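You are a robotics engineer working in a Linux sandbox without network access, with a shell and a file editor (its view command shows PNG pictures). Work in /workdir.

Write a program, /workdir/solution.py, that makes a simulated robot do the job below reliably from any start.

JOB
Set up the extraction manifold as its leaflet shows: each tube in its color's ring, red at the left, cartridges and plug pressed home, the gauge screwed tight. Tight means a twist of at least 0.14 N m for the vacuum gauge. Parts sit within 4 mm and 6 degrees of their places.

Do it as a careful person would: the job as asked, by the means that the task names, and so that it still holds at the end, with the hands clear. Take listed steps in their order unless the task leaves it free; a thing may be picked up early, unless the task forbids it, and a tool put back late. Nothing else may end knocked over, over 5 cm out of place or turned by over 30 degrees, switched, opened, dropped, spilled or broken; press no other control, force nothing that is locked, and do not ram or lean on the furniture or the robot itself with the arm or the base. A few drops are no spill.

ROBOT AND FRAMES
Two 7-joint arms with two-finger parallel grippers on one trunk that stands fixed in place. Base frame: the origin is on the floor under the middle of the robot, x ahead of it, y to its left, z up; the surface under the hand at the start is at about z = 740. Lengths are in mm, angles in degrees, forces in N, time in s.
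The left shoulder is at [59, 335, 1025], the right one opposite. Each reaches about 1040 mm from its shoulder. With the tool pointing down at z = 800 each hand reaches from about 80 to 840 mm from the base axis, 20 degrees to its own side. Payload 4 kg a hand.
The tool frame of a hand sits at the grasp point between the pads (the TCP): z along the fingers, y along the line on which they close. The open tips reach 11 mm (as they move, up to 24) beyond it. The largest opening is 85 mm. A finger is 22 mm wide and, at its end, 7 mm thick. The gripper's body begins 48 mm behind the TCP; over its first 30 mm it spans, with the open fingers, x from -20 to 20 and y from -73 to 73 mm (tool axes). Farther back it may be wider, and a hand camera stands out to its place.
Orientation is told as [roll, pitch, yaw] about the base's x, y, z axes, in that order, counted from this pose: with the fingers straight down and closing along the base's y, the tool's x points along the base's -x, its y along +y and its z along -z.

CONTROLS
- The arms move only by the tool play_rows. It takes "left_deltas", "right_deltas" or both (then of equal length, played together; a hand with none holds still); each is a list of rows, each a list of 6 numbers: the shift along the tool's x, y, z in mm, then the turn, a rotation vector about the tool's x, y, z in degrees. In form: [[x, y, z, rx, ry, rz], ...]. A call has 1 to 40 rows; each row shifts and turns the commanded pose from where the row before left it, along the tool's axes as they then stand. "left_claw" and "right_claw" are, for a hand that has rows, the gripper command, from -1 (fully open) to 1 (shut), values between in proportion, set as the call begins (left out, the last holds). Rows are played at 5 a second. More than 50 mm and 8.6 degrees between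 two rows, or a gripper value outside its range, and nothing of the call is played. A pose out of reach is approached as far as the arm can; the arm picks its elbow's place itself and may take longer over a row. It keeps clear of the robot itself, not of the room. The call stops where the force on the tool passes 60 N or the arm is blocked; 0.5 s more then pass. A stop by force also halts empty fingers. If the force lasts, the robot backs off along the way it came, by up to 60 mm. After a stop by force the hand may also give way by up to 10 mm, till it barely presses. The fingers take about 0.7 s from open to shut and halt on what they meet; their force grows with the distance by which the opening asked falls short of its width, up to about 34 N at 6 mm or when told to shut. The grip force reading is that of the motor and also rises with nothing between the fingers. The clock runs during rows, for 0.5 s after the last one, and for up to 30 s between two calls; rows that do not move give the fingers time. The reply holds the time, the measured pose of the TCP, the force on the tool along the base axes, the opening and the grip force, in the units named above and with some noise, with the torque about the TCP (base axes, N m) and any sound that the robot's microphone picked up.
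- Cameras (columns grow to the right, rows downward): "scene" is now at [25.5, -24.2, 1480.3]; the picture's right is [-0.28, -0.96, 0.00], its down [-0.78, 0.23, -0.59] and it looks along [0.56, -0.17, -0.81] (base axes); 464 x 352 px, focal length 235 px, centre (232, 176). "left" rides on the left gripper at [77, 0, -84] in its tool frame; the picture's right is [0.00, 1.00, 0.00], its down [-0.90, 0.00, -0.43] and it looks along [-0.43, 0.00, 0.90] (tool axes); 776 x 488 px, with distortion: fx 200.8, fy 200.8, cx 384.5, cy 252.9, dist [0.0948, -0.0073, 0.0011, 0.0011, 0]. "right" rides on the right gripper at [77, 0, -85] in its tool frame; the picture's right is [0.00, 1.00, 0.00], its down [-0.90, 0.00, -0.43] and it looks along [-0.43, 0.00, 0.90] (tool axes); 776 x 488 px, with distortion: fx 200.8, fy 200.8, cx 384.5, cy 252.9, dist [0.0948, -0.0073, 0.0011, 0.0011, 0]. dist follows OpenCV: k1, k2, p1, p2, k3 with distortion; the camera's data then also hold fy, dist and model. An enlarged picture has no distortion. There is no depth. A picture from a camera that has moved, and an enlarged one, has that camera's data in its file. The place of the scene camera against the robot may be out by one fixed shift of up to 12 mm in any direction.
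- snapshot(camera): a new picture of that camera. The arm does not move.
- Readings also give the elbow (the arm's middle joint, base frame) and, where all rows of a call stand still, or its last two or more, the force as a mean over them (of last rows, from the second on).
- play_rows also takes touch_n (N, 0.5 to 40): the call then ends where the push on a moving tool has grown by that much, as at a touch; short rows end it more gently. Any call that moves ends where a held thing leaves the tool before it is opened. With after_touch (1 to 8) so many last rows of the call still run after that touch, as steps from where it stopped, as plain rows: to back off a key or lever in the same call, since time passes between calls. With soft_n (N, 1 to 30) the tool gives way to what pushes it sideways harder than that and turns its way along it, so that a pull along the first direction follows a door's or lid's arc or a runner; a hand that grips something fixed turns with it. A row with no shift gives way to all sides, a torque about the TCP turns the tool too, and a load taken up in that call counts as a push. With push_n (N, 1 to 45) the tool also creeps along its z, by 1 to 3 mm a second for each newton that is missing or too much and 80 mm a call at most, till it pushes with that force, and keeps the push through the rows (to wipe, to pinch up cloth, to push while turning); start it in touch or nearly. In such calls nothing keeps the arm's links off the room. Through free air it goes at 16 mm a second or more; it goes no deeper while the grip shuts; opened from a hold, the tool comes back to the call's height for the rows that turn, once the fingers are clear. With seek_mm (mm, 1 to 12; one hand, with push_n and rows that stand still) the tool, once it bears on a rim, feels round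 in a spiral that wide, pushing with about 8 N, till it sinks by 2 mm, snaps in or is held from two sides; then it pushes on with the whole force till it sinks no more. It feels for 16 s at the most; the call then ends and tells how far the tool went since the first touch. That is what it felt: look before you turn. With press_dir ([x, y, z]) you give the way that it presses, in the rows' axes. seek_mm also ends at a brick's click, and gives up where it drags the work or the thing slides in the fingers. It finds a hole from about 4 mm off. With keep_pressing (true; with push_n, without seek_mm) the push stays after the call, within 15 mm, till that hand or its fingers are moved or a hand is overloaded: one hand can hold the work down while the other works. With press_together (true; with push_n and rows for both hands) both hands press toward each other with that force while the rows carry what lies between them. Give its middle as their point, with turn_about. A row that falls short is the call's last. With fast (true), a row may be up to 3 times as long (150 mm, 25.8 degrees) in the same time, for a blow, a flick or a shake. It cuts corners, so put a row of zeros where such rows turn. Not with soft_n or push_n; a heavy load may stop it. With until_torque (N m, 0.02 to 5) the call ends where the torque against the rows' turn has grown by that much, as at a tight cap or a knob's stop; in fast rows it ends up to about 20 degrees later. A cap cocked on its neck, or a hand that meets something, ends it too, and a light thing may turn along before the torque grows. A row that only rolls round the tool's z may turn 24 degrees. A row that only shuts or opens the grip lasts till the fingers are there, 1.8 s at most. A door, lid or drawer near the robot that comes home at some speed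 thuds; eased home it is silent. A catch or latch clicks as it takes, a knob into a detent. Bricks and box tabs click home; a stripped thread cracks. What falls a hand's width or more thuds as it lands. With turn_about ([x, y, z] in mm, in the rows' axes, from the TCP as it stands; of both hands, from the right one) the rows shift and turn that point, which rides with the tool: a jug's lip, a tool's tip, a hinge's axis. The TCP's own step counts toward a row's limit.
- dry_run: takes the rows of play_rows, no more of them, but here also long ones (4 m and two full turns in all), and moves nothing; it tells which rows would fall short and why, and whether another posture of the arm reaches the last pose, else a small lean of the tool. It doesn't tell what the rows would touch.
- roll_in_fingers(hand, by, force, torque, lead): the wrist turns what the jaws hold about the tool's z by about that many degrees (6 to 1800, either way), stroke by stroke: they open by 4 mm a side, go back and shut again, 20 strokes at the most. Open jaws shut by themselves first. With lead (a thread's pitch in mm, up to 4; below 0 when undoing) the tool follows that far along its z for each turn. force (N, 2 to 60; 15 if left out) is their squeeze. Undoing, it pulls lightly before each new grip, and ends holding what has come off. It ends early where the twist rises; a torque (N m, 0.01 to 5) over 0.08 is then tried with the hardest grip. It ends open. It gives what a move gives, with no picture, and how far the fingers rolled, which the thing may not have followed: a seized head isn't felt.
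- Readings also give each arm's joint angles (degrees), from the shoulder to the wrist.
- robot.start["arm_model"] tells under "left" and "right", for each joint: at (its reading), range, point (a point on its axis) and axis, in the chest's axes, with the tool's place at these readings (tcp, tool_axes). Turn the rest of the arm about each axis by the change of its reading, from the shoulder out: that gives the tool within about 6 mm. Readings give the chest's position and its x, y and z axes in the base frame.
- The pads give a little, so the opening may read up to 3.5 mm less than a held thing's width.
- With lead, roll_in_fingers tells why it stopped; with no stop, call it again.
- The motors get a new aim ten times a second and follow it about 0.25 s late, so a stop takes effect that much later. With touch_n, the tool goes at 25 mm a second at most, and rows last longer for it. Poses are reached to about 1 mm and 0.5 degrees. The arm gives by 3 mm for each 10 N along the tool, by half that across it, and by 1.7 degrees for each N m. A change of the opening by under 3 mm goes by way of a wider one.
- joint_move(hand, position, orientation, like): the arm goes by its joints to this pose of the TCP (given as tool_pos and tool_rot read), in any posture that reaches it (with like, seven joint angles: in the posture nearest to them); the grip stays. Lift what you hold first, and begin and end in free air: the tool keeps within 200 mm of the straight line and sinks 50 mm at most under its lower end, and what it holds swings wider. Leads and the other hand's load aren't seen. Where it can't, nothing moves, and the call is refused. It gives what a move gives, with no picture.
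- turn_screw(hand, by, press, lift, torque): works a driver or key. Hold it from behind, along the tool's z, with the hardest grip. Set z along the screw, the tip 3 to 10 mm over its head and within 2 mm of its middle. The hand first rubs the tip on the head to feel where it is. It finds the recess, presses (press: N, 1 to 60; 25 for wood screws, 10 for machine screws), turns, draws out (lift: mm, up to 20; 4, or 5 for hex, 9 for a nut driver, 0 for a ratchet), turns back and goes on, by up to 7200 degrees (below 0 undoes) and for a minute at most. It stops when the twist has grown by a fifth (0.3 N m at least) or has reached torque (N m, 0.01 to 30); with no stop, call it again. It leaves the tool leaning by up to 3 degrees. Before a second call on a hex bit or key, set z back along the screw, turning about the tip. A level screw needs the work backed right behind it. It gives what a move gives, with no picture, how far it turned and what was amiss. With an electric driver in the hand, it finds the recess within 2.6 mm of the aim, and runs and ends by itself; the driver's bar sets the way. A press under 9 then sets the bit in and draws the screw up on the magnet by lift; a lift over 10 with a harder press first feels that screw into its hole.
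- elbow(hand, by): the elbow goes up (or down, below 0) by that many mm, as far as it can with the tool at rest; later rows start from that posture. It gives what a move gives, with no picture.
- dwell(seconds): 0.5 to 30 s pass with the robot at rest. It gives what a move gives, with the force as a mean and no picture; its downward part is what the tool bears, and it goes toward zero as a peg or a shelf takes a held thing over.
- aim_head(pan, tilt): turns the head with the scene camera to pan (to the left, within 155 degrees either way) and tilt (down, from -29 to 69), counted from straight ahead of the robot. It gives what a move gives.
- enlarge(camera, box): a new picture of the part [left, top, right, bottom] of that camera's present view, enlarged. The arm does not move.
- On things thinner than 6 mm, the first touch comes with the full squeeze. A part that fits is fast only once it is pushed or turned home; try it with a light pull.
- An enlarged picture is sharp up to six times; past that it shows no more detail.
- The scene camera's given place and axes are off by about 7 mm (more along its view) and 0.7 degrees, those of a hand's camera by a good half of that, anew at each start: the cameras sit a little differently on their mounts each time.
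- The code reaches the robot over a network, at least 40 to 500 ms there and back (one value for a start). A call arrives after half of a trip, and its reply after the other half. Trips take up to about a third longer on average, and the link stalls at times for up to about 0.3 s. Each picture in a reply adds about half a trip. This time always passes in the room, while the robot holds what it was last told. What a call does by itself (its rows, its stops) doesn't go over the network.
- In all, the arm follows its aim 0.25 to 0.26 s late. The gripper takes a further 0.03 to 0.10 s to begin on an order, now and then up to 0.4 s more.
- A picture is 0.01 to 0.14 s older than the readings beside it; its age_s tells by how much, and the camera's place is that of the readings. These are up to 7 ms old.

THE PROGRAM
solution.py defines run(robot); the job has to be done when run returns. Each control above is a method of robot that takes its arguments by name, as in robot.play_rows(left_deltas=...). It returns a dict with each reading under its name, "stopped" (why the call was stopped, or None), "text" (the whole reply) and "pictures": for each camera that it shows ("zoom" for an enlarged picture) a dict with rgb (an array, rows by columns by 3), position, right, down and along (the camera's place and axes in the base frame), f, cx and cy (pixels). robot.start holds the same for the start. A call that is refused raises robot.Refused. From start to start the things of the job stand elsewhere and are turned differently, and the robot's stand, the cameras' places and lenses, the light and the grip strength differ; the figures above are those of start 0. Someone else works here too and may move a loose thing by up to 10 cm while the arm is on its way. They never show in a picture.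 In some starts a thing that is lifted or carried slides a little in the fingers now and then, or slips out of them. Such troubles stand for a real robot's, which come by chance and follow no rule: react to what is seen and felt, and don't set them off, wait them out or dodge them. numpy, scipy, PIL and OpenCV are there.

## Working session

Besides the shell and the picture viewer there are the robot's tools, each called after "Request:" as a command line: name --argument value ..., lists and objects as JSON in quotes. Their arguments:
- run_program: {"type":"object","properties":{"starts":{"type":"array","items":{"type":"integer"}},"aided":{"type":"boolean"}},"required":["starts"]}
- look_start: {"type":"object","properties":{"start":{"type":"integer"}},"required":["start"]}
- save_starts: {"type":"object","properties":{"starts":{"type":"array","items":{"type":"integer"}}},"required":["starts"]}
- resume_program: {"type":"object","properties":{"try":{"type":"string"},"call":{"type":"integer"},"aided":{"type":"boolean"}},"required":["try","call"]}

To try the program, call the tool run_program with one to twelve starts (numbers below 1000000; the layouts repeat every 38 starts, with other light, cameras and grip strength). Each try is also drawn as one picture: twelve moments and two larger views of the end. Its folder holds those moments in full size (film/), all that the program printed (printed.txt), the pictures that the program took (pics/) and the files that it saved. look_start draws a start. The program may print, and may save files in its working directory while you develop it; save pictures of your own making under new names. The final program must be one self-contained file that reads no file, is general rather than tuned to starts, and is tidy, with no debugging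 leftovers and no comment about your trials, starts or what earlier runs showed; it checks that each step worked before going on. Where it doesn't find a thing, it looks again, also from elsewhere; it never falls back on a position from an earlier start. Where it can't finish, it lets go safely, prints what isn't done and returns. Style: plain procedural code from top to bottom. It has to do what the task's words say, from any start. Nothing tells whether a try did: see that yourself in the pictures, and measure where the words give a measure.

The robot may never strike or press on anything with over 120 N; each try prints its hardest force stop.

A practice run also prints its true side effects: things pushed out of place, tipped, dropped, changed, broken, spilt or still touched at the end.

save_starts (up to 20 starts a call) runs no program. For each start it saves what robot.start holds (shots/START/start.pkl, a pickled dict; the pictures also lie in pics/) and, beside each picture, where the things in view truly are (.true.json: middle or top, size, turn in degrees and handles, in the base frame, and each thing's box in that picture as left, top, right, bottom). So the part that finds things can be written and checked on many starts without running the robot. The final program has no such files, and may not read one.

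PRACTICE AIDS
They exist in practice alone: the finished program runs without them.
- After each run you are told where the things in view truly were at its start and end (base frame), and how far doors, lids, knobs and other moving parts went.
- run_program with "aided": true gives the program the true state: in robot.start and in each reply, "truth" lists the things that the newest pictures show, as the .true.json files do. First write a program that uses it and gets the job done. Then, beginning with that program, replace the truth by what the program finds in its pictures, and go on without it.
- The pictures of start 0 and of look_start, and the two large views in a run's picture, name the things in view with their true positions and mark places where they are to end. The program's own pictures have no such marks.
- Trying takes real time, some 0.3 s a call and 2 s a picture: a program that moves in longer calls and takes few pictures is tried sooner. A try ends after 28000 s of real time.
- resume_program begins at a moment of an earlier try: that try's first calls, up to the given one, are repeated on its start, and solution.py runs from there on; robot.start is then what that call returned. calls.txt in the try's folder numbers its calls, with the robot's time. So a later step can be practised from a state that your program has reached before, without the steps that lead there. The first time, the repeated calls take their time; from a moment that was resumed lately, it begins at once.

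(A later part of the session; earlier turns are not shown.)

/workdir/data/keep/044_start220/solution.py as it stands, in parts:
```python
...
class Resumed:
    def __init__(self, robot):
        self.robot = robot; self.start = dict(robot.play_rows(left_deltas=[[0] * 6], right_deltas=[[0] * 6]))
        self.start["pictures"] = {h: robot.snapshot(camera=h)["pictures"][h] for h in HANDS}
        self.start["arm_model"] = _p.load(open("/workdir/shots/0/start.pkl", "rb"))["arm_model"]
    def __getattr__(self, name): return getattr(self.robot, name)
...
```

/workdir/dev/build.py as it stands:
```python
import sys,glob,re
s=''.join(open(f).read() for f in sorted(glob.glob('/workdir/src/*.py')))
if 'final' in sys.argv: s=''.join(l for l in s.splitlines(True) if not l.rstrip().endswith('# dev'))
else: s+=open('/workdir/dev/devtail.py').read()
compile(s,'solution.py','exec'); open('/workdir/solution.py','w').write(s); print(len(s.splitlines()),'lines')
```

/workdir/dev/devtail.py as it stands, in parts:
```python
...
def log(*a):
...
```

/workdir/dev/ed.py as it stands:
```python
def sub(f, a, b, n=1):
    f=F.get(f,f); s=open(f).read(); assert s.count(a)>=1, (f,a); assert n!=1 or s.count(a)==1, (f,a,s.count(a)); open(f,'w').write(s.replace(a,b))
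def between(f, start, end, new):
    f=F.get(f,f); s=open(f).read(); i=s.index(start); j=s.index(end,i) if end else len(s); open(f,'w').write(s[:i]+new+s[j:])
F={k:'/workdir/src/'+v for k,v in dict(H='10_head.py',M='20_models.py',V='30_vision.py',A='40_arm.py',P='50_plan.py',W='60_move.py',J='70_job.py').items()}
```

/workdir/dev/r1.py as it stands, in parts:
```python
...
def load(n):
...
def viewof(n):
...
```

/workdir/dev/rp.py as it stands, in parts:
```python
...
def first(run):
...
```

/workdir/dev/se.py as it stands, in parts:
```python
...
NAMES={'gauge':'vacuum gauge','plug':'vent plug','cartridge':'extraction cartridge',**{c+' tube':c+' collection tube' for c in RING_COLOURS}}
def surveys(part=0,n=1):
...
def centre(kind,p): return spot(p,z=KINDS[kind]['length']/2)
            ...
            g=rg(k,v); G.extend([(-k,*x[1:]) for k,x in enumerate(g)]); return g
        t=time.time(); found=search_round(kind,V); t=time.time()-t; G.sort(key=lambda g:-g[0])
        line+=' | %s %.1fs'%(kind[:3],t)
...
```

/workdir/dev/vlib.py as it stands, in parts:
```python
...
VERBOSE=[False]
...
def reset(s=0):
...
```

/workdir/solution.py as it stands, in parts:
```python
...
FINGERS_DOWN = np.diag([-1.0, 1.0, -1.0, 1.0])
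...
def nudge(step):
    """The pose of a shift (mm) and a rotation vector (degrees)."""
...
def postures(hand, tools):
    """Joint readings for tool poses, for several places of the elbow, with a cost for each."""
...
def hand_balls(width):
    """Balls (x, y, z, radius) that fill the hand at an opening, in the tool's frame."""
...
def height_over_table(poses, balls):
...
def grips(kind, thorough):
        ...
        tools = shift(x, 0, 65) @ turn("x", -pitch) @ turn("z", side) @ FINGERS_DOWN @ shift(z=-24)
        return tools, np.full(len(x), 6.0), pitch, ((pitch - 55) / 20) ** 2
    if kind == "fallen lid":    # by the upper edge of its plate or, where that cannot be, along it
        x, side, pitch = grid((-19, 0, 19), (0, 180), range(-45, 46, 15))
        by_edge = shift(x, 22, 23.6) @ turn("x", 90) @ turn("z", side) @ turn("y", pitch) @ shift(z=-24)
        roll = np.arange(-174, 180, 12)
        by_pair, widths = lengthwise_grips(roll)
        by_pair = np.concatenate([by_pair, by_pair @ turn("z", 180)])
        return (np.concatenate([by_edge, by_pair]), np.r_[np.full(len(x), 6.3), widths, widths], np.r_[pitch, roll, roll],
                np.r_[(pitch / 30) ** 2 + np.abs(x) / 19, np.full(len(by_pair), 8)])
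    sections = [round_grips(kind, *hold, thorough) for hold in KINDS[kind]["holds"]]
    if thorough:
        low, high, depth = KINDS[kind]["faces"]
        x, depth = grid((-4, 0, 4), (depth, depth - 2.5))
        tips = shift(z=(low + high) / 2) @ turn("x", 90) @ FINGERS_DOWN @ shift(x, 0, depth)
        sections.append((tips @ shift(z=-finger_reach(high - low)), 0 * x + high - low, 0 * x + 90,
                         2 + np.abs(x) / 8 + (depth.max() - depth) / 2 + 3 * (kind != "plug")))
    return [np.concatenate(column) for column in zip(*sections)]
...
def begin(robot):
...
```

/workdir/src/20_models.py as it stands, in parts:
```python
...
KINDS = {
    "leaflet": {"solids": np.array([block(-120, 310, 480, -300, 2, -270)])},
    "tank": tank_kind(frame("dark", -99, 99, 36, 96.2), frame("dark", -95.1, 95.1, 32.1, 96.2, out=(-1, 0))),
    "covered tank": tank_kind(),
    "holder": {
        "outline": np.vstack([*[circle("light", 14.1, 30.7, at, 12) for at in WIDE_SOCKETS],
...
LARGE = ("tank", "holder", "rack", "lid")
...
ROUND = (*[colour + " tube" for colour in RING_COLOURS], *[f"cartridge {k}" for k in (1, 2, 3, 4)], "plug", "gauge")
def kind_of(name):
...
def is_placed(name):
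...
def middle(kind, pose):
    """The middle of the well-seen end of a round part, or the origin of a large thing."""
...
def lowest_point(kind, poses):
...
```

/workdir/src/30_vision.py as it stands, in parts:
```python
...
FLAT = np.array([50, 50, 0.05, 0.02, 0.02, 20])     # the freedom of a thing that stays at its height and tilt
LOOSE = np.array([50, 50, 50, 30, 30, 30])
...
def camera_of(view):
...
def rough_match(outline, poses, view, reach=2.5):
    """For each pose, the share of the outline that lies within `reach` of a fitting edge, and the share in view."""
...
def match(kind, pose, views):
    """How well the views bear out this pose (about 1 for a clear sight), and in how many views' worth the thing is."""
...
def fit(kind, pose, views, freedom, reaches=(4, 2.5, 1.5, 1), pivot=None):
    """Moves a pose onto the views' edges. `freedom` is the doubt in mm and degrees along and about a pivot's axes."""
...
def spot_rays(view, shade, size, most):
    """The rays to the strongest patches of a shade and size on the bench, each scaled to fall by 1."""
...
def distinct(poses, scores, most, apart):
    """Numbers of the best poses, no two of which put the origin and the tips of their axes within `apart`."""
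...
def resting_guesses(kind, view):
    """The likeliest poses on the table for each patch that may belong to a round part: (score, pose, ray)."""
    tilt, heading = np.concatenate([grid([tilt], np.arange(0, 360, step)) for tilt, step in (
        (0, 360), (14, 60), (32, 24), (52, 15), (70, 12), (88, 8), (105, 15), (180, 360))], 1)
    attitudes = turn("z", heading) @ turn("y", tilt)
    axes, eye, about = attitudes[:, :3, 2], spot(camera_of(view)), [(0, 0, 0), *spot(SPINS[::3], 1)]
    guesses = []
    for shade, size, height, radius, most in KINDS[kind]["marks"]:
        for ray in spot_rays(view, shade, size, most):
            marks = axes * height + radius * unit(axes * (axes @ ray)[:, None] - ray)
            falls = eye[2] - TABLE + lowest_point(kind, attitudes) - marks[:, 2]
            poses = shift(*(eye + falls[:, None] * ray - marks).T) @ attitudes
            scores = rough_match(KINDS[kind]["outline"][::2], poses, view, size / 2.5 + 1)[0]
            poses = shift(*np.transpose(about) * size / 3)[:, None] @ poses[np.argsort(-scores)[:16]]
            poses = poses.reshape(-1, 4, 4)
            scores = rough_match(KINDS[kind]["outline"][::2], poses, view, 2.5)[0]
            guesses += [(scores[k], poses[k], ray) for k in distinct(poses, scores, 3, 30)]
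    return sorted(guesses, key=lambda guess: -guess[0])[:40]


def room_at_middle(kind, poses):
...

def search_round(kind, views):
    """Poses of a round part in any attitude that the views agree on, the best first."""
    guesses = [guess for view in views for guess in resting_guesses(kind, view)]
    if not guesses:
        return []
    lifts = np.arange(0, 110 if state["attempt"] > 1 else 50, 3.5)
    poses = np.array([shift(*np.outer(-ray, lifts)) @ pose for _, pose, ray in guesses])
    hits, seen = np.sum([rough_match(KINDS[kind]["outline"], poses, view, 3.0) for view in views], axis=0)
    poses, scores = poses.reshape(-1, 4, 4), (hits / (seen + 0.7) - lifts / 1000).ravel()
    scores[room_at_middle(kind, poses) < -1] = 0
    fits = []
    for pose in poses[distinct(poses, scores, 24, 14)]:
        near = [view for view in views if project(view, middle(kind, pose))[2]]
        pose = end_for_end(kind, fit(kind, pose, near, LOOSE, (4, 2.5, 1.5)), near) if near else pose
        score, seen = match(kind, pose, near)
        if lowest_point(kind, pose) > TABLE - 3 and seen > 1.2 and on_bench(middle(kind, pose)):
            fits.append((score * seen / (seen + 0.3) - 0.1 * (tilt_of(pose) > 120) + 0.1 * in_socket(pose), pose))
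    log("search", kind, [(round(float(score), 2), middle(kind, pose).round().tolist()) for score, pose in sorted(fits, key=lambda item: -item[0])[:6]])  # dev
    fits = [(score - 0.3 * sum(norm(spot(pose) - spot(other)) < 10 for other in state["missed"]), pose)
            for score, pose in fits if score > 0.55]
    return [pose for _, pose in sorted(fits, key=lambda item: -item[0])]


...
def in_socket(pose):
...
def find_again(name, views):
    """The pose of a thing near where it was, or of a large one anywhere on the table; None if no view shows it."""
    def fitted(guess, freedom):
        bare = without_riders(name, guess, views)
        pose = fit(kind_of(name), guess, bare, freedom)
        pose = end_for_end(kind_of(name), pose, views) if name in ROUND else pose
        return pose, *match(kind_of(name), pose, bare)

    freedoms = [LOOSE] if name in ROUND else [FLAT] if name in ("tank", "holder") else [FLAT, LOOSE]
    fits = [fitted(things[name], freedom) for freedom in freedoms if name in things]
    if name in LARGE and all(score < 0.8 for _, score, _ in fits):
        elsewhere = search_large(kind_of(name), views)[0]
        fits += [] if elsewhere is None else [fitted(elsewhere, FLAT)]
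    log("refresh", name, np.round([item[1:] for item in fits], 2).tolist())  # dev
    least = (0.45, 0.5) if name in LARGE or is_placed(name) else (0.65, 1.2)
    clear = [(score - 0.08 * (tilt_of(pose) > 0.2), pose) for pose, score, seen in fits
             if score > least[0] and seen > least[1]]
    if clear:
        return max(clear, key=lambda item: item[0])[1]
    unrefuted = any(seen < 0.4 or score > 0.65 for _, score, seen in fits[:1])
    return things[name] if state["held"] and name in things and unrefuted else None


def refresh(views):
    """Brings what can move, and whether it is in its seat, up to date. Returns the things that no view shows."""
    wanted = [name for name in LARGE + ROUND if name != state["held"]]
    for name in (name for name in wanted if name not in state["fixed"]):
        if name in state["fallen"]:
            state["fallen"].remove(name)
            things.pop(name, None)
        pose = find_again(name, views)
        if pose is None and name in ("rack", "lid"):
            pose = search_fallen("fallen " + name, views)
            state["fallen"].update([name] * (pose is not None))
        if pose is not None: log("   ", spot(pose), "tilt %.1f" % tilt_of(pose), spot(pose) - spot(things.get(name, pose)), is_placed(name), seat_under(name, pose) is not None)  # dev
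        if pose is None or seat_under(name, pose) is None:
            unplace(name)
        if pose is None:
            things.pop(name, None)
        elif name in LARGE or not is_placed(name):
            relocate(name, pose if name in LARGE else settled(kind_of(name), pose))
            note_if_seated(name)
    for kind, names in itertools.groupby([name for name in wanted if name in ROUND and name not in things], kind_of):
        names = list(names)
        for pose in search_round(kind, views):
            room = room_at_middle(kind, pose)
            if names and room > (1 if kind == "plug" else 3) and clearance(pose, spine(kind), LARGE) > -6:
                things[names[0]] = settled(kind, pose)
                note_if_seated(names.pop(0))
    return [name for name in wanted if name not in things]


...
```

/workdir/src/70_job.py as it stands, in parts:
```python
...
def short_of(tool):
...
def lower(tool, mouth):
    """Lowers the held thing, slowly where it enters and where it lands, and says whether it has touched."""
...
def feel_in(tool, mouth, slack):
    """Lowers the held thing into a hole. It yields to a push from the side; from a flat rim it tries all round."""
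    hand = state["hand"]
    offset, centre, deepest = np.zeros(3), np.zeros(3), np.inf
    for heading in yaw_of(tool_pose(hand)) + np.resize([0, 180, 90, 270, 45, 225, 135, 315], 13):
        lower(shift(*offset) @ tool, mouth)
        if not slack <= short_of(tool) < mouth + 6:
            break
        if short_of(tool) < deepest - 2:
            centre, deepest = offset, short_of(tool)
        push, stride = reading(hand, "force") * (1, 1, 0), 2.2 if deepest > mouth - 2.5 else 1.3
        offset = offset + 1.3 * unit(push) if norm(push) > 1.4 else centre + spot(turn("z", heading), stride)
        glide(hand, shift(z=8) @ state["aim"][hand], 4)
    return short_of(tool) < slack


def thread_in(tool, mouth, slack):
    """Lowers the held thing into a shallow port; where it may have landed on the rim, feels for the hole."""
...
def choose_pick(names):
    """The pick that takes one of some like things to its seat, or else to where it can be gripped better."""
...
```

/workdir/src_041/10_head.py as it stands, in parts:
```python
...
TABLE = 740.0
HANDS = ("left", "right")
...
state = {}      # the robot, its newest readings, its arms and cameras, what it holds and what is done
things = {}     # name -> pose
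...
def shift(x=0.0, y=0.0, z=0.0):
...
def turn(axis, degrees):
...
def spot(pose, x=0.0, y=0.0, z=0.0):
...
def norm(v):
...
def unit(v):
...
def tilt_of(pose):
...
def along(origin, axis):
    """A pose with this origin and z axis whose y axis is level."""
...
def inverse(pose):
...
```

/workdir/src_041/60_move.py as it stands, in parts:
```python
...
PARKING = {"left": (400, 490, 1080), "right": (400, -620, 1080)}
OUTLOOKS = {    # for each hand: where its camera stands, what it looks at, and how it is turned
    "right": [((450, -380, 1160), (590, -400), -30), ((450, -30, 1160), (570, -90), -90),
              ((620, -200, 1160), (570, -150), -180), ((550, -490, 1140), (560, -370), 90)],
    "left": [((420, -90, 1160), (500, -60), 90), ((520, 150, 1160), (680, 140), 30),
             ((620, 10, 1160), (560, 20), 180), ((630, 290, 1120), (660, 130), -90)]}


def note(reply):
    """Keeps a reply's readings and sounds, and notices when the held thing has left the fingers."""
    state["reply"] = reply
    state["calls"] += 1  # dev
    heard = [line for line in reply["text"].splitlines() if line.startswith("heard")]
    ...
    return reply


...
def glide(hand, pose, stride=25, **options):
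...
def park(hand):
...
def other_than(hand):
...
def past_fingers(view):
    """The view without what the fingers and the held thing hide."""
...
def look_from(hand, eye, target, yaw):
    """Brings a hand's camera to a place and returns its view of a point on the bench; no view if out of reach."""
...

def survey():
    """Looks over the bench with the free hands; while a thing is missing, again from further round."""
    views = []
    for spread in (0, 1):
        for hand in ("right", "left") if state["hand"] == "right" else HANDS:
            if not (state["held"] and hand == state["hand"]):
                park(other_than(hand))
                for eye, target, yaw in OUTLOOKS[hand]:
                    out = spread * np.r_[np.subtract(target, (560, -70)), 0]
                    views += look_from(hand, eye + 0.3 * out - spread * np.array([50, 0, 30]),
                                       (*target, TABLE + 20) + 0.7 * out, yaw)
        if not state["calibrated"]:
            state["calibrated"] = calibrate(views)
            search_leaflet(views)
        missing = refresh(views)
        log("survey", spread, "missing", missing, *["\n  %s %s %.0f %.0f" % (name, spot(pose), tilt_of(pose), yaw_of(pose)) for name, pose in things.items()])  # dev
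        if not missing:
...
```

```bash
cd /workdir && export OMP_NUM_THREADS=1 OPENBLAS_NUM_THREADS=1; cp -r src src_046; python - <<'E'
exec(open('dev/ed.py').read())
between('W','OUTLOOKS = {','\n\ndef note(reply)','''OUTLOOKS = {    # for each hand: where its camera stands, what it looks at, and how it is turned
    "right": [((450, -380, 1160), (590, -400), -30), ((450, -30, 1160), (570, -90), -90),
              ((620, -200, 1160), (570, -150), -180), ((550, -490, 1140), (560, -370), 90)],
    "left": [((420, -90, 1160), (500, -60), 90), ((520, 150, 1160), (680, 140), 30),
             ((620, 10, 1160), (560, 20), 180), ((630, 290, 1120), (660, 130), -90)]}
FURTHER_OUTLOOKS = {
    "right": [((480, -430, 1140), (520, -500), 90), ((400, -380, 1140), (360, -340), 30),
              ((520, 0, 1140), (540, 110), -90), ((540, -90, 1140), (610, -10), -180)],
    "left": [((560, 330, 1140), (600, 400), -90), ((450, 430, 1140), (450, 380), -90),
             ((480, 270, 1140), (500, 250), -150), ((440, 100, 1140), (420, 30), 180)]}
''')
between('W','def survey():','        if not state["calibrated"]:','''def survey():
    """Looks over the bench with the free hands; while a thing is missing or doubtful, again from other places."""
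    views = []
    for outlooks, scatter, least in ((OUTLOOKS, 0, 0.7), (FURTHER_OUTLOOKS, 35, 0.55)):
        for hand in ("right", "left") if state["hand"] == "right" else HANDS:
            if not (state["held"] and hand == state["hand"]):
                park(other_than(hand))
                for eye, target, yaw in outlooks[hand]:
                    whim = np.r_[state["chance"].uniform(-scatter, scatter, 2), 0]
                    views += look_from(hand, eye + whim, (*target, TABLE + 20), yaw)
''')
sub('W','missing = refresh(views)','missing = refresh(views, least)')
sub('W','log("survey", spread,','log("survey", int(scatter > 0),')
sub('V','def refresh(views):','def refresh(views, least):')
sub('V','for pose in search_round(kind, views):','for pose in search_round(kind, views, least):')
sub('V','''def search_round(kind, views):
    """Poses of a round part in any attitude that the views agree on, the best first."""''','''def search_round(kind, views, least):
    """Poses of a round part in any attitude that the views bear out by more than `least`, the best first."""''')
sub('V','for score, pose in fits if score > 0.55]','for score, pose in fits if score > least]')
sub('V','''    fits = []
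    for pose in poses[distinct(poses, scores, 24, 14)]:''','''    fits, places = [], shift(*middle(kind, poses).T)
    for pose in poses[list({*distinct(poses, scores, 24, 14), *distinct(places, scores, 12, 14)})]:''')
sub('V','''        fits += [] if elsewhere is None else [fitted(elsewhere, FLAT)]
''','''        fits += [] if elsewhere is None else [fitted(elsewhere, FLAT)]
    loose = name in ("rack", "lid") and not is_placed(name)
    if loose and fits and all(score < 0.8 for _, score, _ in fits):     # it may lean on something
        marks = shift(z=KINDS[name]["marks"][0][2][2])
        fits += [fitted(fits[-1][0] @ marks @ turn("x", roll) @ inverse(marks), LOOSE) for roll in (-50, -25, 25, 50)]
''')
sub('V','least = (0.45, 0.5) if name in LARGE or is_placed(name) else (0.65, 1.2)','least = (0.6, 0.5) if loose else (0.45, 0.5) if name in LARGE or is_placed(name) else (0.65, 1.2)')
sub('J','''        glide(hand, shift(z=8) @ state["aim"][hand], 4)
    return short_of(tool) < slack
''','''        glide(hand, shift(z=8) @ state["aim"][hand], 4)
    else:       # nothing deeper all round: a stop not far above the seat is the hole's bottom
        return lower(shift(*centre) @ tool, mouth) and short_of(tool) < slack + 3
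    return short_of(tool) < slack
''')
E
grep -n "search_round\|refresh(" dev/*.py | grep -v "^dev/x_" | cut -c1-140; sed -i 's/found=search_round(kind,V)/found=search_round(kind,V,0.55)/' dev/se.py
cat > /tmp/t2.py <<'E'
import sys; sys.argv=['x','046_start228']
exec(open('/workdir/dev/r1.py').read())
def go(run_,ns,name):
    global run,D
    run=run_; D=pickle.load(open('/workdir/runs/%s/dumps.pkl'%run,'rb')); reset(int(run.split('start')[1]))
    vs=[]
    for n in ns:
        v,d=viewof(n); vs.append(past_fingers(v))
    VERBOSE[0]=False; t=time.time()
    print(refresh(vs,0.7), time.time()-t)
    if name in things:
        print(spot(things[name]),tilt_of(things[name]),match(kind_of(name),things[name],vs))
        pl=choose_pick([name]); print(pl['cost'],pl['width'],pl['hand'],180-tilt_of(pl['tool']))
go('046_start228',(180,183,185,187,190,192,194,196),'lid')
go('046_start230',(80,83,85,87,91,93,95,97),'yellow tube')
go('046_start230',(120,123,125,127,130,132,134,136),'yellow tube')
E
python /tmp/t2.py
```

```text
dev/dr.py:15:            load(ns[-1]); state['attempt']=attempt; t=time.time(); missing=refresh(V)
dev/mem.py:8:print(refresh(V)); rss('refresh')
dev/mem.py:10:print(refresh(V)); rss('refresh')
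dev/p1.py:7:        V=survey_views(s); calibrate(V); search_leaflet(V); miss=refresh(V); pickle.dump(things,open(f,'wb'))
dev/rp.py:17:    reset(int(run.split('start')[1])); V=survey_at(pics(run)[:8],85); calibrate(V); search_leaflet(V); refresh(V)
dev/se.py:1:# se.py part nparts [kinds]: search_round on saved surveys; prints per kind the rank of each true thing among guesses / candidat
dev/se.py:25:        t=time.time(); found=search_round(kind,V); t=time.time()-t; G.sort(key=lambda g:-g[0])
dev/v4.py:7:        T=true_of(s,kind); t=time.time(); R=search_round(kind,V); line='%d %s %.1fs'%(s,kind,time.time()-t)
[] 5.458856105804443
[ 773.4  -127.1   765.35] 64.72842070471691 (np.float64(0.9803140608576016), np.float64(7.342105263157895))
14.13463189245991 53.0 left 32.72849666550434
['yellow tube'] 2.508592128753662
['yellow tube'] 3.101409435272217
```

```bash
cd /workdir && export OMP_NUM_THREADS=1 OPENBLAS_NUM_THREADS=1; cat > /tmp/t2.py <<'E'
import sys; sys.argv=['x','046_start230']
exec(open('/workdir/dev/r1.py').read())
views=[]
for n in (80,83,85,87,91,93,95,97):
    v,d=viewof(n); views.append(past_fingers(v))
kind='yellow tube'
TP=along(np.array([448.6,18.63,745.77]),unit(np.array([0.66,-0.75,0.03]))); print(middle(kind,TP))
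guesses = [guess for view in views for guess in resting_guesses(kind, view)]
lifts = np.arange(0, 50, 3.5)
poses = np.array([shift(*np.outer(-ray, lifts)) @ pose for _, pose, ray in guesses])
hits, seen = np.sum([rough_match(KINDS[kind]["outline"], poses, view, 3.0) for view in views], axis=0)
poses, scores = poses.reshape(-1, 4, 4), (hits / (seen + 0.7) - lifts / 1000).ravel()
room=room_at_middle(kind,poses); scores[room<-1]=0
h,s=np.sum([rough_match(KINDS[kind]["outline"], TP[None], view, 3.0) for view in views], axis=0); print('true rough',h/(s+.7))
near=np.flatnonzero((norm(middle(kind,poses)-middle(kind,TP))<20)&(poses[:,:3,2]@TP[:3,2]>.8))
for k in near[np.argsort(-scores[near])][:6]:
    p=fit(kind,poses[k],views,LOOSE,(4,2.5,1.5)); print(round(scores[k],2),middle(kind,poses[k]),tilt_of(poses[k]),'->',middle(kind,p),tilt_of(p),match(kind,p,views),lowest_point(kind,p))
places=shift(*middle(kind,poses).T)
for k in distinct(places,scores,20,14): print(round(scores[k],2),middle(kind,poses[k]),round(tilt_of(poses[k])),round(room[k],1))
print([round(scores[k],2) for k in distinct(poses,scores,24,14)])
E
python /tmp/t2.py
```

```text
[482.28 -19.64 747.3 ]
true rough [0.5]
0.69 [456.62 -31.64 778.96] 70 0.0
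0.65 [471.73 -66.79 785.44] 105 2.4
0.63 [438.44 -35.29 785.44] 105 2.1
0.62 [449.23 -20.09 785.44] 105 1.5
0.6 [478.49 -80.56 781.94] 105 1.8
0.6 [491.12 -61.36 788.94] 105 2.8
0.48 [483.52 -59.19 774.28] 88 0.0
0.41 [ 332.33 -148.86  784.7 ] 52 0.0
0.39 [475.7  -69.97 768.46] 70 0.0
0.37 [450.36 -17.58 771.44] 105 0.0
0.37 [ 336.9  -162.24  791.7 ] 52 0.0
0.37 [449.53 -36.02 764.96] 70 0.0
0.35 [449.39 -30.57 794.92] 14 5.8
0.34 [437.81 -29.06 768.46] 70 0.0
0.34 [482.63 -22.87 753.94] 105 7.0
0.33 [ 354.31 -144.16  790.99] 32 0.0
0.33 [ 359.5  -163.12  791.7 ] 52 0.0
0.33 [475.63 -78.28 795.94] 105 7.2
0.33 [ 344.15 -146.74  804.99] 32 4.8
0.31 [461.59 -36.8  791.78] 88 6.1
[np.float64(0.69), np.float64(0.65), np.float64(0.63), np.float64(0.62), np.float64(0.62), np.float64(0.62), np.float64(0.62), np.float64(0.61), np.float64(0.6), np.float64(0.6), np.float64(0.6), np.float64(0.59), np.float64(0.58), np.float64(0.58), np.float64(0.58), np.float64(0.58), np.float64(0.57), np.float64(0.56), np.float64(0.56), np.float64(0.55), np.float64(0.54), np.float64(0.53), np.float64(0.52), np.float64(0.49)]
```

```bash
cd /workdir && export OMP_NUM_THREADS=1 OPENBLAS_NUM_THREADS=1; python - <<'E'
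exec(open('dev/ed.py').read())
sub('V','''    scores[room_at_middle(kind, poses) < -1] = 0
    fits, places = [], shift(*middle(kind, poses).T)
    for pose in poses[list({*distinct(poses, scores, 24, 14), *distinct(places, scores, 12, 14)})]:''','''    fits, room, places = [], room_at_middle(kind, poses), shift(*middle(kind, poses).T)
    picked = {*distinct(poses, scores * (room >= -1), 24, 14), *distinct(places, scores * (room > 3), 8, 14)}
    for pose in poses[sorted(picked)]:''')
E
cat > /tmp/t2.py <<'E'
import sys; sys.argv=['x','046_start228']
exec(open('/workdir/dev/r1.py').read())
def go(run_,ns,name):
    global run,D
    run=run_; D=pickle.load(open('/workdir/runs/%s/dumps.pkl'%run,'rb')); reset(int(run.split('start')[1]))
    vs=[]
    for n in ns:
        v,d=viewof(n); vs.append(past_fingers(v))
    VERBOSE[0]=True; t=time.time(); search_round(name,vs,.5); VERBOSE[0]=False
    print(refresh(vs,0.7), time.time()-t)
    if name in things:
        print(spot(things[name]),tilt_of(things[name]),match(kind_of(name),things[name],vs))
        pl=choose_pick([name]); print(pl['cost'],pl['width'],pl['hand'],180-tilt_of(pl['tool']))
go('046_start230',(80,83,85,87,91,93,95,97),'yellow tube')
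go('046_start230',(120,123,125,127,130,132,134,136),'yellow tube')
E
python /tmp/t2.py; grep -n -E "SETBACK|DROP|PICK|^  cartridge" runs/046_start232/log.txt | cut -c1-200 | tail -22
```

```text
search yellow tube [(0.67, [457.0, -32.0, 779.0]), (0.66, [478.0, -78.0, 782.0]), (0.65, [448.0, -20.0, 791.0]), (0.64, [475.0, -69.0, 783.0]), (0.64, [448.0, -39.0, 781.0]), (0.64, [472.0, -67.0, 786.0])]
['yellow tube'] 4.023952484130859
search yellow tube [(0.7, [458.0, -32.0, 781.0]), (0.69, [457.0, -32.0, 780.0]), (0.67, [439.0, -29.0, 787.0]), (0.65, [457.0, -28.0, 780.0]), (0.65, [480.0, -77.0, 780.0]), (0.64, [440.0, -36.0, 785.0])]
['yellow tube'] 4.595611572265625
540:  cartridge 3 [727.1 172.2 752.8] 87 -164
541:[420 1025] SETBACK no grip reaches the cartridge
572:  cartridge 1 [ 542.6 -121.7  860.7] 0 -41 
573:  cartridge 2 [534.5  -8.  860.6] 0 34 
574:  cartridge 4 [537.2 -45.9 860.6] 0 94 
579:  cartridge 3 [727.3 172.4 752.7] 87 -164
580:[439 1083] SETBACK no grip reaches the cartridge
611:  cartridge 1 [ 542.5 -121.6  860.8] 0 -41 
612:  cartridge 2 [534.6  -7.9 860.7] 0 34 
613:  cartridge 4 [537.2 -45.8 860.7] 0 94 
618:  cartridge 3 [727.2 172.3 752.8] 87 -164
619:[458 1141] SETBACK no grip reaches the cartridge
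650:  cartridge 1 [ 542.6 -121.7  860.8] 0 -41 
651:  cartridge 2 [534.5  -8.  860.7] 0 34 
652:  cartridge 4 [537.2 -45.9 860.7] 0 94 
657:  cartridge 3 [727.5 171.9 753.3] 87 -164
658:[477 1198] SETBACK no grip reaches the cartridge
689:  cartridge 1 [ 542.6 -121.5  860.8] 0 -41 
690:  cartridge 2 [534.3  -7.8 860.7] 0 34 
691:  cartridge 4 [537.1 -45.7 860.7] 0 94 
696:  cartridge 3 [727.1 172.2 753. ] 87 -164
697:[496 1254] SETBACK no grip reaches the cartridge
```

```bash
cd /workdir && export OMP_NUM_THREADS=1 OPENBLAS_NUM_THREADS=1; cat > /tmp/t5.py <<'E'
import sys; sys.argv=['x','046_start230']
exec(open('/workdir/dev/r1.py').read())
views=[]
for n in (80,83,85,87,91,93,95,97):
    v,d=viewof(n); views.append(past_fingers(v))
kind='yellow tube'
TP=along(np.array([448.6,18.63,745.77]),unit(np.array([0.66,-0.75,0.03]))); print(middle(kind,TP), spot(TP,z=61))
for v in views:
    eye=spot(camera_of(v))
    print('view',v['number'],rough_match(KINDS[kind]['outline'][::2],TP[None],v,2.5).ravel())
    for r in spot_rays(v,'yellow',6,12):
        p=eye+r*(eye[2]-755)
        print('   ',p.round(),'*'*int(norm(p-spot(TP,z=61))<20))
    for s,q,r in resting_guesses(kind,v):
        if norm(spot(q,z=61)-spot(TP,z=61))<20: print('      g',round(s,2),spot(q,z=61),q[:3,2])
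E
python /tmp/t5.py | grep -v '\] $'
```

```text
[482.28 -19.64 747.3 ] [488.88 -27.14 747.6 ]
view 80 [0.03 0.14]
    [488. -44. 755.] *
      g 0.42 [487.47 -45.88 751.35] [-0.48 -0.84 -0.26]
view 83 [0.53 1.  ]
    [486. -23. 755.] *
      g 0.78 [492.36 -20.38 754.  ] [ 0.  0. -1.]
view 85 [0.39 1.  ]
    [494. -29. 755.] *
view 87 [0.35 0.76]
    [482. -34. 755.] *
view 91 [0.49 1.  ]
    [485. -22. 755.] *
view 93 [0. 0.]
view 95 [0.7 1. ]
    [494. -24. 755.] *
view 97 [0.81 1.  ]
    [494. -20. 755.] *
      g 0.94 [491.96 -25.37 751.35] [ 0.93 -0.25 -0.26]
      g 0.88 [492.52 -24.15 751.35] [ 0.93  0.25 -0.26]
      g 0.87 [490.34 -23.07 751.35] [-0.68  0.68 -0.26]
```

```bash
cd /workdir && export OMP_NUM_THREADS=1 OPENBLAS_NUM_THREADS=1; python - <<'E'
s=open('/tmp/t5.py').read()
s=s.replace("for r in spot_rays(v,'yellow',6,12):","for i,r in enumerate(spot_rays(v,'yellow',6,12)):").replace("print('   ',p.round(),","print('   ',i,p.round(),")
open('/tmp/t5.py','w').write(s)
E
python /tmp/t5.py | grep -v '\] $' | grep -A1 "view 95"; python - <<'E'
import sys; sys.argv=['x','046_start230']
exec(open('/workdir/dev/r1.py').read())
v,d=viewof(95); view=past_fingers(v); kind='yellow tube'
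TP=along(np.array([448.6,18.63,745.77]),unit(np.array([0.66,-0.75,0.03])))
print(len(spot_rays(view,'yellow',6,12)))
for s,q,r in resting_guesses(kind,view): print(round(s,2),spot(q,z=61),q[:3,2])
E
```

```text
view 95 [0.7 1. ]
    2 [494. -24. 755.] *
4
0.93 [431.94 -33.82 751.35] [ 0.84  0.48 -0.26]
0.9 [440.82 -31.18 768.38] [-0.92  0.2   0.34]
0.9 [433.69 -35.4  750.12] [-0.81  0.59  0.03]
0.88 [469.2  -75.91 751.35] [ 0.93 -0.25 -0.26]
0.87 [468.99 -76.67 750.12] [ 0.67 -0.74  0.03]
0.87 [470.45 -77.11 751.35] [ 0.25  0.93 -0.26]
0.79 [501.74 -23.84 795.97] [-0.26 -0.46  0.85]
0.77 [495.58 -23.35 768.38] [-0.47  0.81  0.34]
0.76 [502.61 -23.91 801.  ] [0. 0. 1.]
0.35 [ 337.28 -171.08  768.38] [-0.1  -0.93  0.34]
0.32 [ 325.11 -177.41  750.12] [-0.62 -0.79  0.03]
0.29 [ 347.4  -163.63  783.86] [0.2  0.76 0.62]
```

```bash
cd /workdir && export OMP_NUM_THREADS=1 OPENBLAS_NUM_THREADS=1; python - <<'E'
exec(open('dev/ed.py').read())
sub('V','''            scores = rough_match(KINDS[kind]["outline"][::2], poses, view, size / 2.5 + 1)[0]
''','''            scores = rough_match(KINDS[kind]["outline"][::2], poses, view, size / 2.5 + 1)[0] + lying(poses)
''')
sub('V','''            scores = rough_match(KINDS[kind]["outline"][::2], poses, view, 2.5)[0]
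''','''            scores = rough_match(KINDS[kind]["outline"][::2], poses, view, 2.5)[0] + lying(poses)
''')
sub('V','''    """The likeliest poses on the table for each patch that may belong to a round part: (score, pose, ray)."""
''','''    """The likeliest poses on the table for each patch that may belong to a round part: (score, pose, ray)."""
    def lying(poses):
        return 0.1 * (np.abs(tilt_of(poses) - 90) < 5) * (KINDS[kind]["length"] > 50)

''')
E
python /tmp/t2.py
```

```text
search yellow tube [(0.8, [482.0, -20.0, 747.0]), (0.8, [482.0, -20.0, 747.0]), (0.69, [458.0, -33.0, 780.0]), (0.67, [473.0, -68.0, 784.0]), (0.66, [473.0, -68.0, 784.0]), (0.65, [445.0, -38.0, 781.0])]
[] 3.2756123542785645
[448.63  18.62 745.79] 88.5696025401024 (np.float64(0.8250948526790197), np.float64(5.880952380952381))
14.837875567728494 75.0 right 1.4303974598976197
search yellow tube [(0.79, [482.0, -20.0, 748.0]), (0.78, [482.0, -20.0, 748.0]), (0.65, [459.0, -28.0, 782.0]), (0.64, [486.0, -60.0, 784.0]), (0.64, [487.0, -59.0, 784.0]), (0.64, [440.0, -33.0, 784.0])]
[] 4.234619379043579
[448.76  18.56 746.36] 88.62750482908675 (np.float64(0.8157906471246538), np.float64(5.880952380952381))
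14.154862351448479 75.0 right 1.3724951709131972
```

```bash
cd /workdir && export OMP_NUM_THREADS=1 OPENBLAS_NUM_THREADS=1; cat dev/sesum.py; ls data/surv | wc -l; cp /tmp/a0.txt /tmp/b0.txt 2>/dev/null; cp /tmp/a1.txt /tmp/b1.txt 2>/dev/null; timeout 560 python dev/se.py 0 2 > /tmp/a0.txt; tail -3 /tmp/a0.txt
```

```text
import re,sys,numpy as np
R={}
for l in open('/tmp/a0.txt').readlines()+open('/tmp/a1.txt').readlines():
    name,*parts=l.strip().split(' | ')
    for p in parts:
        k,t,*items=p.split(); r=R.setdefault(k,{'t':[],'rank':[],'miss':[],'low':[],'ghost':[]}); r['t'].append(float(t[:-1]))
        for it in items:
            if it.startswith('ghost'): r['ghost'].append(float(it[5:])); continue
            a,b=it.split(':'); r['rank'].append(999 if a=='-' else int(a))
            if b=='MISS': r['miss'].append(name)
            elif float(b)<.85: r['low'].append((name,b))
for k,r in R.items(): print(k,len(r['t']),'t %.1f'%np.mean(r['t']),'worst ranks',sorted(r['rank'])[-8:],'miss',r['miss'],'low',r['low'],'ghosts',len(r['ghost']),sorted(r['ghost'])[-3:])
48
8t72 | gau 4.2s 1:1.05 | plu 1.0s 0:1.11 ghost0.72 | car 1.9s 0:1.06 0:1.15 4:1.12 0:1.03 ghost0.83 | red 1.3s 1:0.81 ghost0.94 | yel 1.7s 2:0.96 ghost0.71
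8t74 | gau 3.9s 0:1.11 | plu 1.0s 0:1.23 ghost0.76 | car 1.9s 0:1.10 0:1.17 2:1.17 0:1.03 | red 1.3s 0:1.08 ghost1.07 | yel 1.5s 0:1.04 ghost1.03
8t76 | gau 4.2s 9:1.05 | plu 1.5s 2:0.97 ghost0.71 | car 1.6s 0:1.15 4:1.15 3:1.17 0:1.23 | red 1.5s 3:1.08 ghost0.99 | yel 1.5s 0:0.99 ghost0.72
```

```bash
cd /workdir && export OMP_NUM_THREADS=1 OPENBLAS_NUM_THREADS=1; timeout 570 python dev/se.py 1 2 > /tmp/a1.txt; python dev/sesum.py; grep -c . /tmp/a0.txt /tmp/a1.txt; grep MISS /tmp/a0.txt /tmp/a1.txt
```

```text
gau 48 t 3.8 worst ranks [5, 6, 7, 9, 13, 19, 32, 999] miss [] low [] ghosts 0 []
plu 48 t 1.0 worst ranks [0, 1, 2, 2, 2, 2, 3, 999] miss [] low [('2t68', '0.68')] ghosts 46 [0.85, 0.86, 0.87]
car 48 t 1.4 worst ranks [5, 6, 6, 6, 6, 7, 999, 999] miss [] low [('2t53', '0.79'), ('3t53', '0.79')] ghosts 35 [0.97, 0.99, 0.99]
red 48 t 1.2 worst ranks [3, 3, 3, 3, 3, 3, 3, 4] miss [] low [('8t72', '0.81')] ghosts 47 [1.1, 1.11, 1.16]
yel 48 t 1.5 worst ranks [4, 4, 4, 5, 6, 6, 6, 6] miss [] low [('3t40', '0.84')] ghosts 48 [1.02, 1.03, 1.06]
/tmp/a0.txt:24
/tmp/a1.txt:24
```

```bash
cd /workdir && export OMP_NUM_THREADS=1 OPENBLAS_NUM_THREADS=1; ls -la /tmp/b0.txt /tmp/b1.txt; sed 's#/tmp/a#/tmp/b#g' dev/sesum.py > /tmp/sb.py; python /tmp/sb.py; cat > dev/sr.py <<'E'
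# sr.py part nparts: full refresh on saved surveys, compared with the truth
import sys; exec(open('/workdir/dev/se.py').read().split("if __name__")[0])
for name,V,T in surveys(int(sys.argv[1]),int(sys.argv[2])):
    t=time.time(); miss=refresh(V,0.7); bad=[]
    if miss: bad.append(('second',miss,refresh(V,0.55)))
    for n in ROUND:
        if n in things:
            k=kind_of(n); e=min([norm(centre(k,things[n])-x['centre']) for x in T if x['name']==NAMES[k]] or [-1])
            if e>4: bad.append((n,round(e)))
    print(name,'%.0fs'%(time.time()-t),bad,flush=True)
E
timeout 570 python dev/sr.py 0 1 > /tmp/sr.txt; wc -l /tmp/sr.txt; grep -v '\[\]$' /tmp/sr.txt
```

```text
-rw-r--r-- 1 agent agent 3667 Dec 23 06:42 /tmp/b0.txt
-rw-r--r-- 1 agent agent 3635 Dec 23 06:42 /tmp/b1.txt
gau 48 t 3.7 worst ranks [5, 6, 7, 9, 13, 19, 32, 999] miss [] low [] ghosts 0 []
plu 48 t 0.9 worst ranks [0, 1, 2, 2, 2, 2, 3, 999] miss [] low [('2t68', '0.68')] ghosts 45 [0.85, 0.86, 0.87]
car 48 t 1.4 worst ranks [5, 5, 5, 5, 6, 7, 10, 999] miss [] low [('2t53', '0.79'), ('3t53', '0.79')] ghosts 32 [0.97, 0.99, 0.99]
red 48 t 1.1 worst ranks [2, 2, 2, 2, 2, 3, 3, 3] miss [] low [] ghosts 48 [1.1, 1.11, 1.16]
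yel 48 t 1.3 worst ranks [2, 2, 2, 2, 2, 2, 2, 4] miss [] low [('3t40', '0.84')] ghosts 48 [0.95, 1.01, 1.03]
47 /tmp/sr.txt
022_start68 13s [('second', ['plug'], [])]
```

```bash
cd /workdir && export OMP_NUM_THREADS=1 OPENBLAS_NUM_THREADS=1; grep 8t72 /tmp/b0.txt; cat > /tmp/t6.py <<'E'
import sys; exec(open('/workdir/dev/se.py').read().split("if __name__")[0])
k=[i for i,r in enumerate(sorted(glob.glob('/workdir/data/surv/*'))) if r.endswith('start72')][0]
for name,V,T in surveys(k,100):
    x=[x for x in T if x['name']==NAMES['red tube']][0]; print(x['centre'],x['tilt'])
    for p in search_round('red tube',V,.55)[:8]: print(centre('red tube',p),round(tilt_of(p),1),np.round(match('red tube',p,V),2),in_socket(p),room_at_middle('red tube',p).round(1))
E
python /tmp/t6.py
```

```text
8t72 | gau 4.0s 1:1.05 | plu 0.9s 0:1.11 ghost0.72 | car 1.6s 0:1.06 0:1.15 2:1.12 0:1.03 ghost0.83 | red 1.1s 0:0.97 ghost0.94 | yel 1.5s 1:0.96 ghost0.69
[660.0, 9.0, 782.0] 0
[660.19   9.2  783.03] 0.3 [0.81 6.33] True 24.6
[658.8    7.64 781.49] 4.4 [0.91 6.38] False 23.0
[662.63   8.82 782.89] 6.1 [0.87 6.33] False 24.3
[659.71   9.24 830.08] 178.6 [0.94 6.29] False 25.0
[661.65  11.84 782.64] 8.8 [0.79 6.36] False 24.0
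[776.96 -24.41 767.91] 116.6 [0.64 5.49] False 16.9
[786.41  -2.66 766.36] 87.7 [0.6  5.33] False 15.5
```

```bash
cd /workdir && export OMP_NUM_THREADS=1 OPENBLAS_NUM_THREADS=1; python - <<'E'
exec(open('dev/ed.py').read())
sub('V','''    def lying(poses):
        return 0.1 * (np.abs(tilt_of(poses) - 90) < 5) * (KINDS[kind]["length"] > 50)
''','''    def stable(poses):
        return 0.1 * np.isin(tilt_of(poses).round(), (0, 88)) * (KINDS[kind]["length"] > 50)
''')
sub('V','+ lying(poses)','+ stable(poses)',2)
E
python /tmp/t6.py | head -4; python /tmp/t2.py; timeout 500 python dev/se.py 0 1 "cartridge,red tube,yellow tube,blue tube,green tube" > /tmp/a0.txt; : > /tmp/a1.txt; python dev/sesum.py
```

```text
[660.0, 9.0, 782.0] 0
[660.19   9.2  783.03] 0.3 [0.81 6.33] True 24.6
[658.8    7.64 781.49] 4.4 [0.91 6.38] False 23.0
[662.63   8.82 782.89] 6.1 [0.87 6.33] False 24.3
search yellow tube [(0.8, [482.0, -20.0, 747.0]), (0.8, [482.0, -20.0, 747.0]), (0.69, [458.0, -33.0, 780.0]), (0.67, [473.0, -68.0, 784.0]), (0.66, [473.0, -68.0, 784.0]), (0.65, [445.0, -38.0, 781.0])]
[] 3.3540940284729004
[448.63  18.62 745.79] 88.5696025401024 (np.float64(0.8250948526790197), np.float64(5.880952380952381))
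14.837875567728494 75.0 right 1.4303974598976197
search yellow tube [(0.79, [482.0, -20.0, 748.0]), (0.78, [482.0, -20.0, 748.0]), (0.65, [459.0, -28.0, 782.0]), (0.64, [486.0, -60.0, 784.0]), (0.64, [487.0, -59.0, 784.0]), (0.64, [440.0, -33.0, 784.0])]
[] 3.8398988246917725
[448.76  18.56 746.36] 88.62750482908675 (np.float64(0.8157906471246538), np.float64(5.880952380952381))
14.154862351448479 75.0 right 1.3724951709131972
car 48 t 1.4 worst ranks [3, 3, 4, 4, 4, 7, 999, 999] miss [] low [('2t53', '0.79'), ('3t53', '0.79')] ghosts 36 [0.97, 0.99, 0.99]
red 48 t 1.2 worst ranks [2, 2, 2, 2, 3, 3, 3, 3] miss [] low [('8t72', '0.81')] ghosts 47 [1.1, 1.11, 1.16]
yel 48 t 1.4 worst ranks [1, 1, 2, 2, 2, 2, 3, 3] miss [] low [('3t40', '0.84')] ghosts 48 [1.02, 1.03, 1.06]
blu 48 t 0.9 worst ranks [1, 1, 1, 1, 1, 1, 1, 1] miss [] low [('7t51', '0.79'), ('7t60', '0.84')] ghosts 42 [1.08, 1.08, 1.1]
gre 48 t 0.8 worst ranks [0, 0, 0, 0, 0, 0, 0, 1] miss [] low [] ghosts 46 [1.03, 1.06, 1.07]
```

```bash
cd /workdir && python dev/build.py final && python dev/lint.py; awk 'length>120{print FILENAME": "FNR": "length}' solution.py
```

```text
1953 lines
long [1071] blank 0 dev 0
unused top {'run'}
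solution.py: 1071: 122
```

```bash
cd /workdir && sed -n 1068,1072p solution.py; python - <<'E'
exec(open('dev/ed.py').read())
sub('P','''        return (np.concatenate([by_edge, by_pair]), np.r_[np.full(len(x), 6.3), widths, widths], np.r_[pitch, roll, roll],
                np.r_[(pitch / 30) ** 2 + np.abs(x) / 19, np.full(len(by_pair), 8)])''','''        return (np.concatenate([by_edge, by_pair]), np.r_[np.full(len(x), 6.3), widths, widths],
                np.r_[pitch, roll, roll], np.r_[(pitch / 30) ** 2 + np.abs(x) / 19, np.full(len(by_pair), 8)])''')
E
python dev/build.py final && python dev/lint.py; cp solution.py final_047.py; cp -r src src_047
python - <<'E'
import pickle,sys
sys.path.insert(0,'/workdir')
import solution as S
class R:
    class Refused(Exception): pass
    start=pickle.load(open('/workdir/shots/0/start.pkl','rb'))
S.begin(R)
import numpy as np
# reachability of the further outlooks
for hand in S.HANDS:
    for eye,target,yaw in S.FURTHER_OUTLOOKS[hand]:
        ok=[]
        for w in ((0,0),(35,35),(-35,35),(35,-35),(-35,-35)):
            e=np.array(eye)+(*w,0); t=(*target,760)
            sight=S.unit(np.subtract(t,e))
            cam=S.nudge(np.r_[e,S.Rotation.align_vectors([sight],[-S.UP])[0].as_rotvec(degrees=True)])
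            turns=np.array([0,-20,20,-50,50,-90,90])
            poses=cam@S.turn('z',yaw+turns)@S.FINGERS_DOWN@S.turn('y',8)@S.shift(-77,0,85)
            q,c=S.postures(hand,poses); c=c.min(1)+np.abs(turns)/8
            ok.append((round(float(c.min()),1),int(turns[c.argmin()]),int(S.height_over_table(poses[c.argmin()],S.hand_balls(85.)))))
        print(hand,eye,ok)
E
```

```text
        roll = np.arange(-174, 180, 12)
        by_pair, widths = lengthwise_grips(roll)
        by_pair = np.concatenate([by_pair, by_pair @ turn("z", 180)])
        return (np.concatenate([by_edge, by_pair]), np.r_[np.full(len(x), 6.3), widths, widths], np.r_[pitch, roll, roll],
                np.r_[(pitch / 30) ** 2 + np.abs(x) / 19, np.full(len(by_pair), 8)])
1953 lines
long [] blank 0 dev 0
unused top {'run'}
left (560, 330, 1140) [(0.0, 0, 276), (0.0, 0, 285), (0.0, 0, 279), (0.0, 0, 276), (0.0, 0, 270)]
left (450, 430, 1140) [(0.1, 0, 303), (0.0, 0, 305), (0.1, 0, 305), (0.0, 0, 291), (0.1, 0, 291)]
left (480, 270, 1140) [(0.1, 0, 288), (0.1, 0, 296), (1.9, 0, 281), (0.0, 0, 291), (0.1, 0, 281)]
left (440, 100, 1140) [(0.1, 0, 289), (0.1, 0, 294), (1.5, 0, 280), (0.0, 0, 300), (0.6, 0, 285)]
right (480, -430, 1140) [(0.0, 0, 276), (0.0, 0, 276), (0.1, 0, 270), (0.0, 0, 285), (0.1, 0, 279)]
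right (400, -380, 1140) [(0.1, 0, 284), (0.5, 0, 277), (0.5, 0, 291), (0.3, 0, 278), (0.1, 0, 292)]
right (520, 0, 1140) [(0.0, 0, 274), (0.0, 0, 278), (0.0, 0, 274), (0.0, 0, 272), (0.0, 0, 268)]
right (540, -90, 1140) [(0.1, 0, 273), (0.0, 0, 281), (0.1, 0, 272), (0.0, 0, 277), (0.3, 0, 268)]
```

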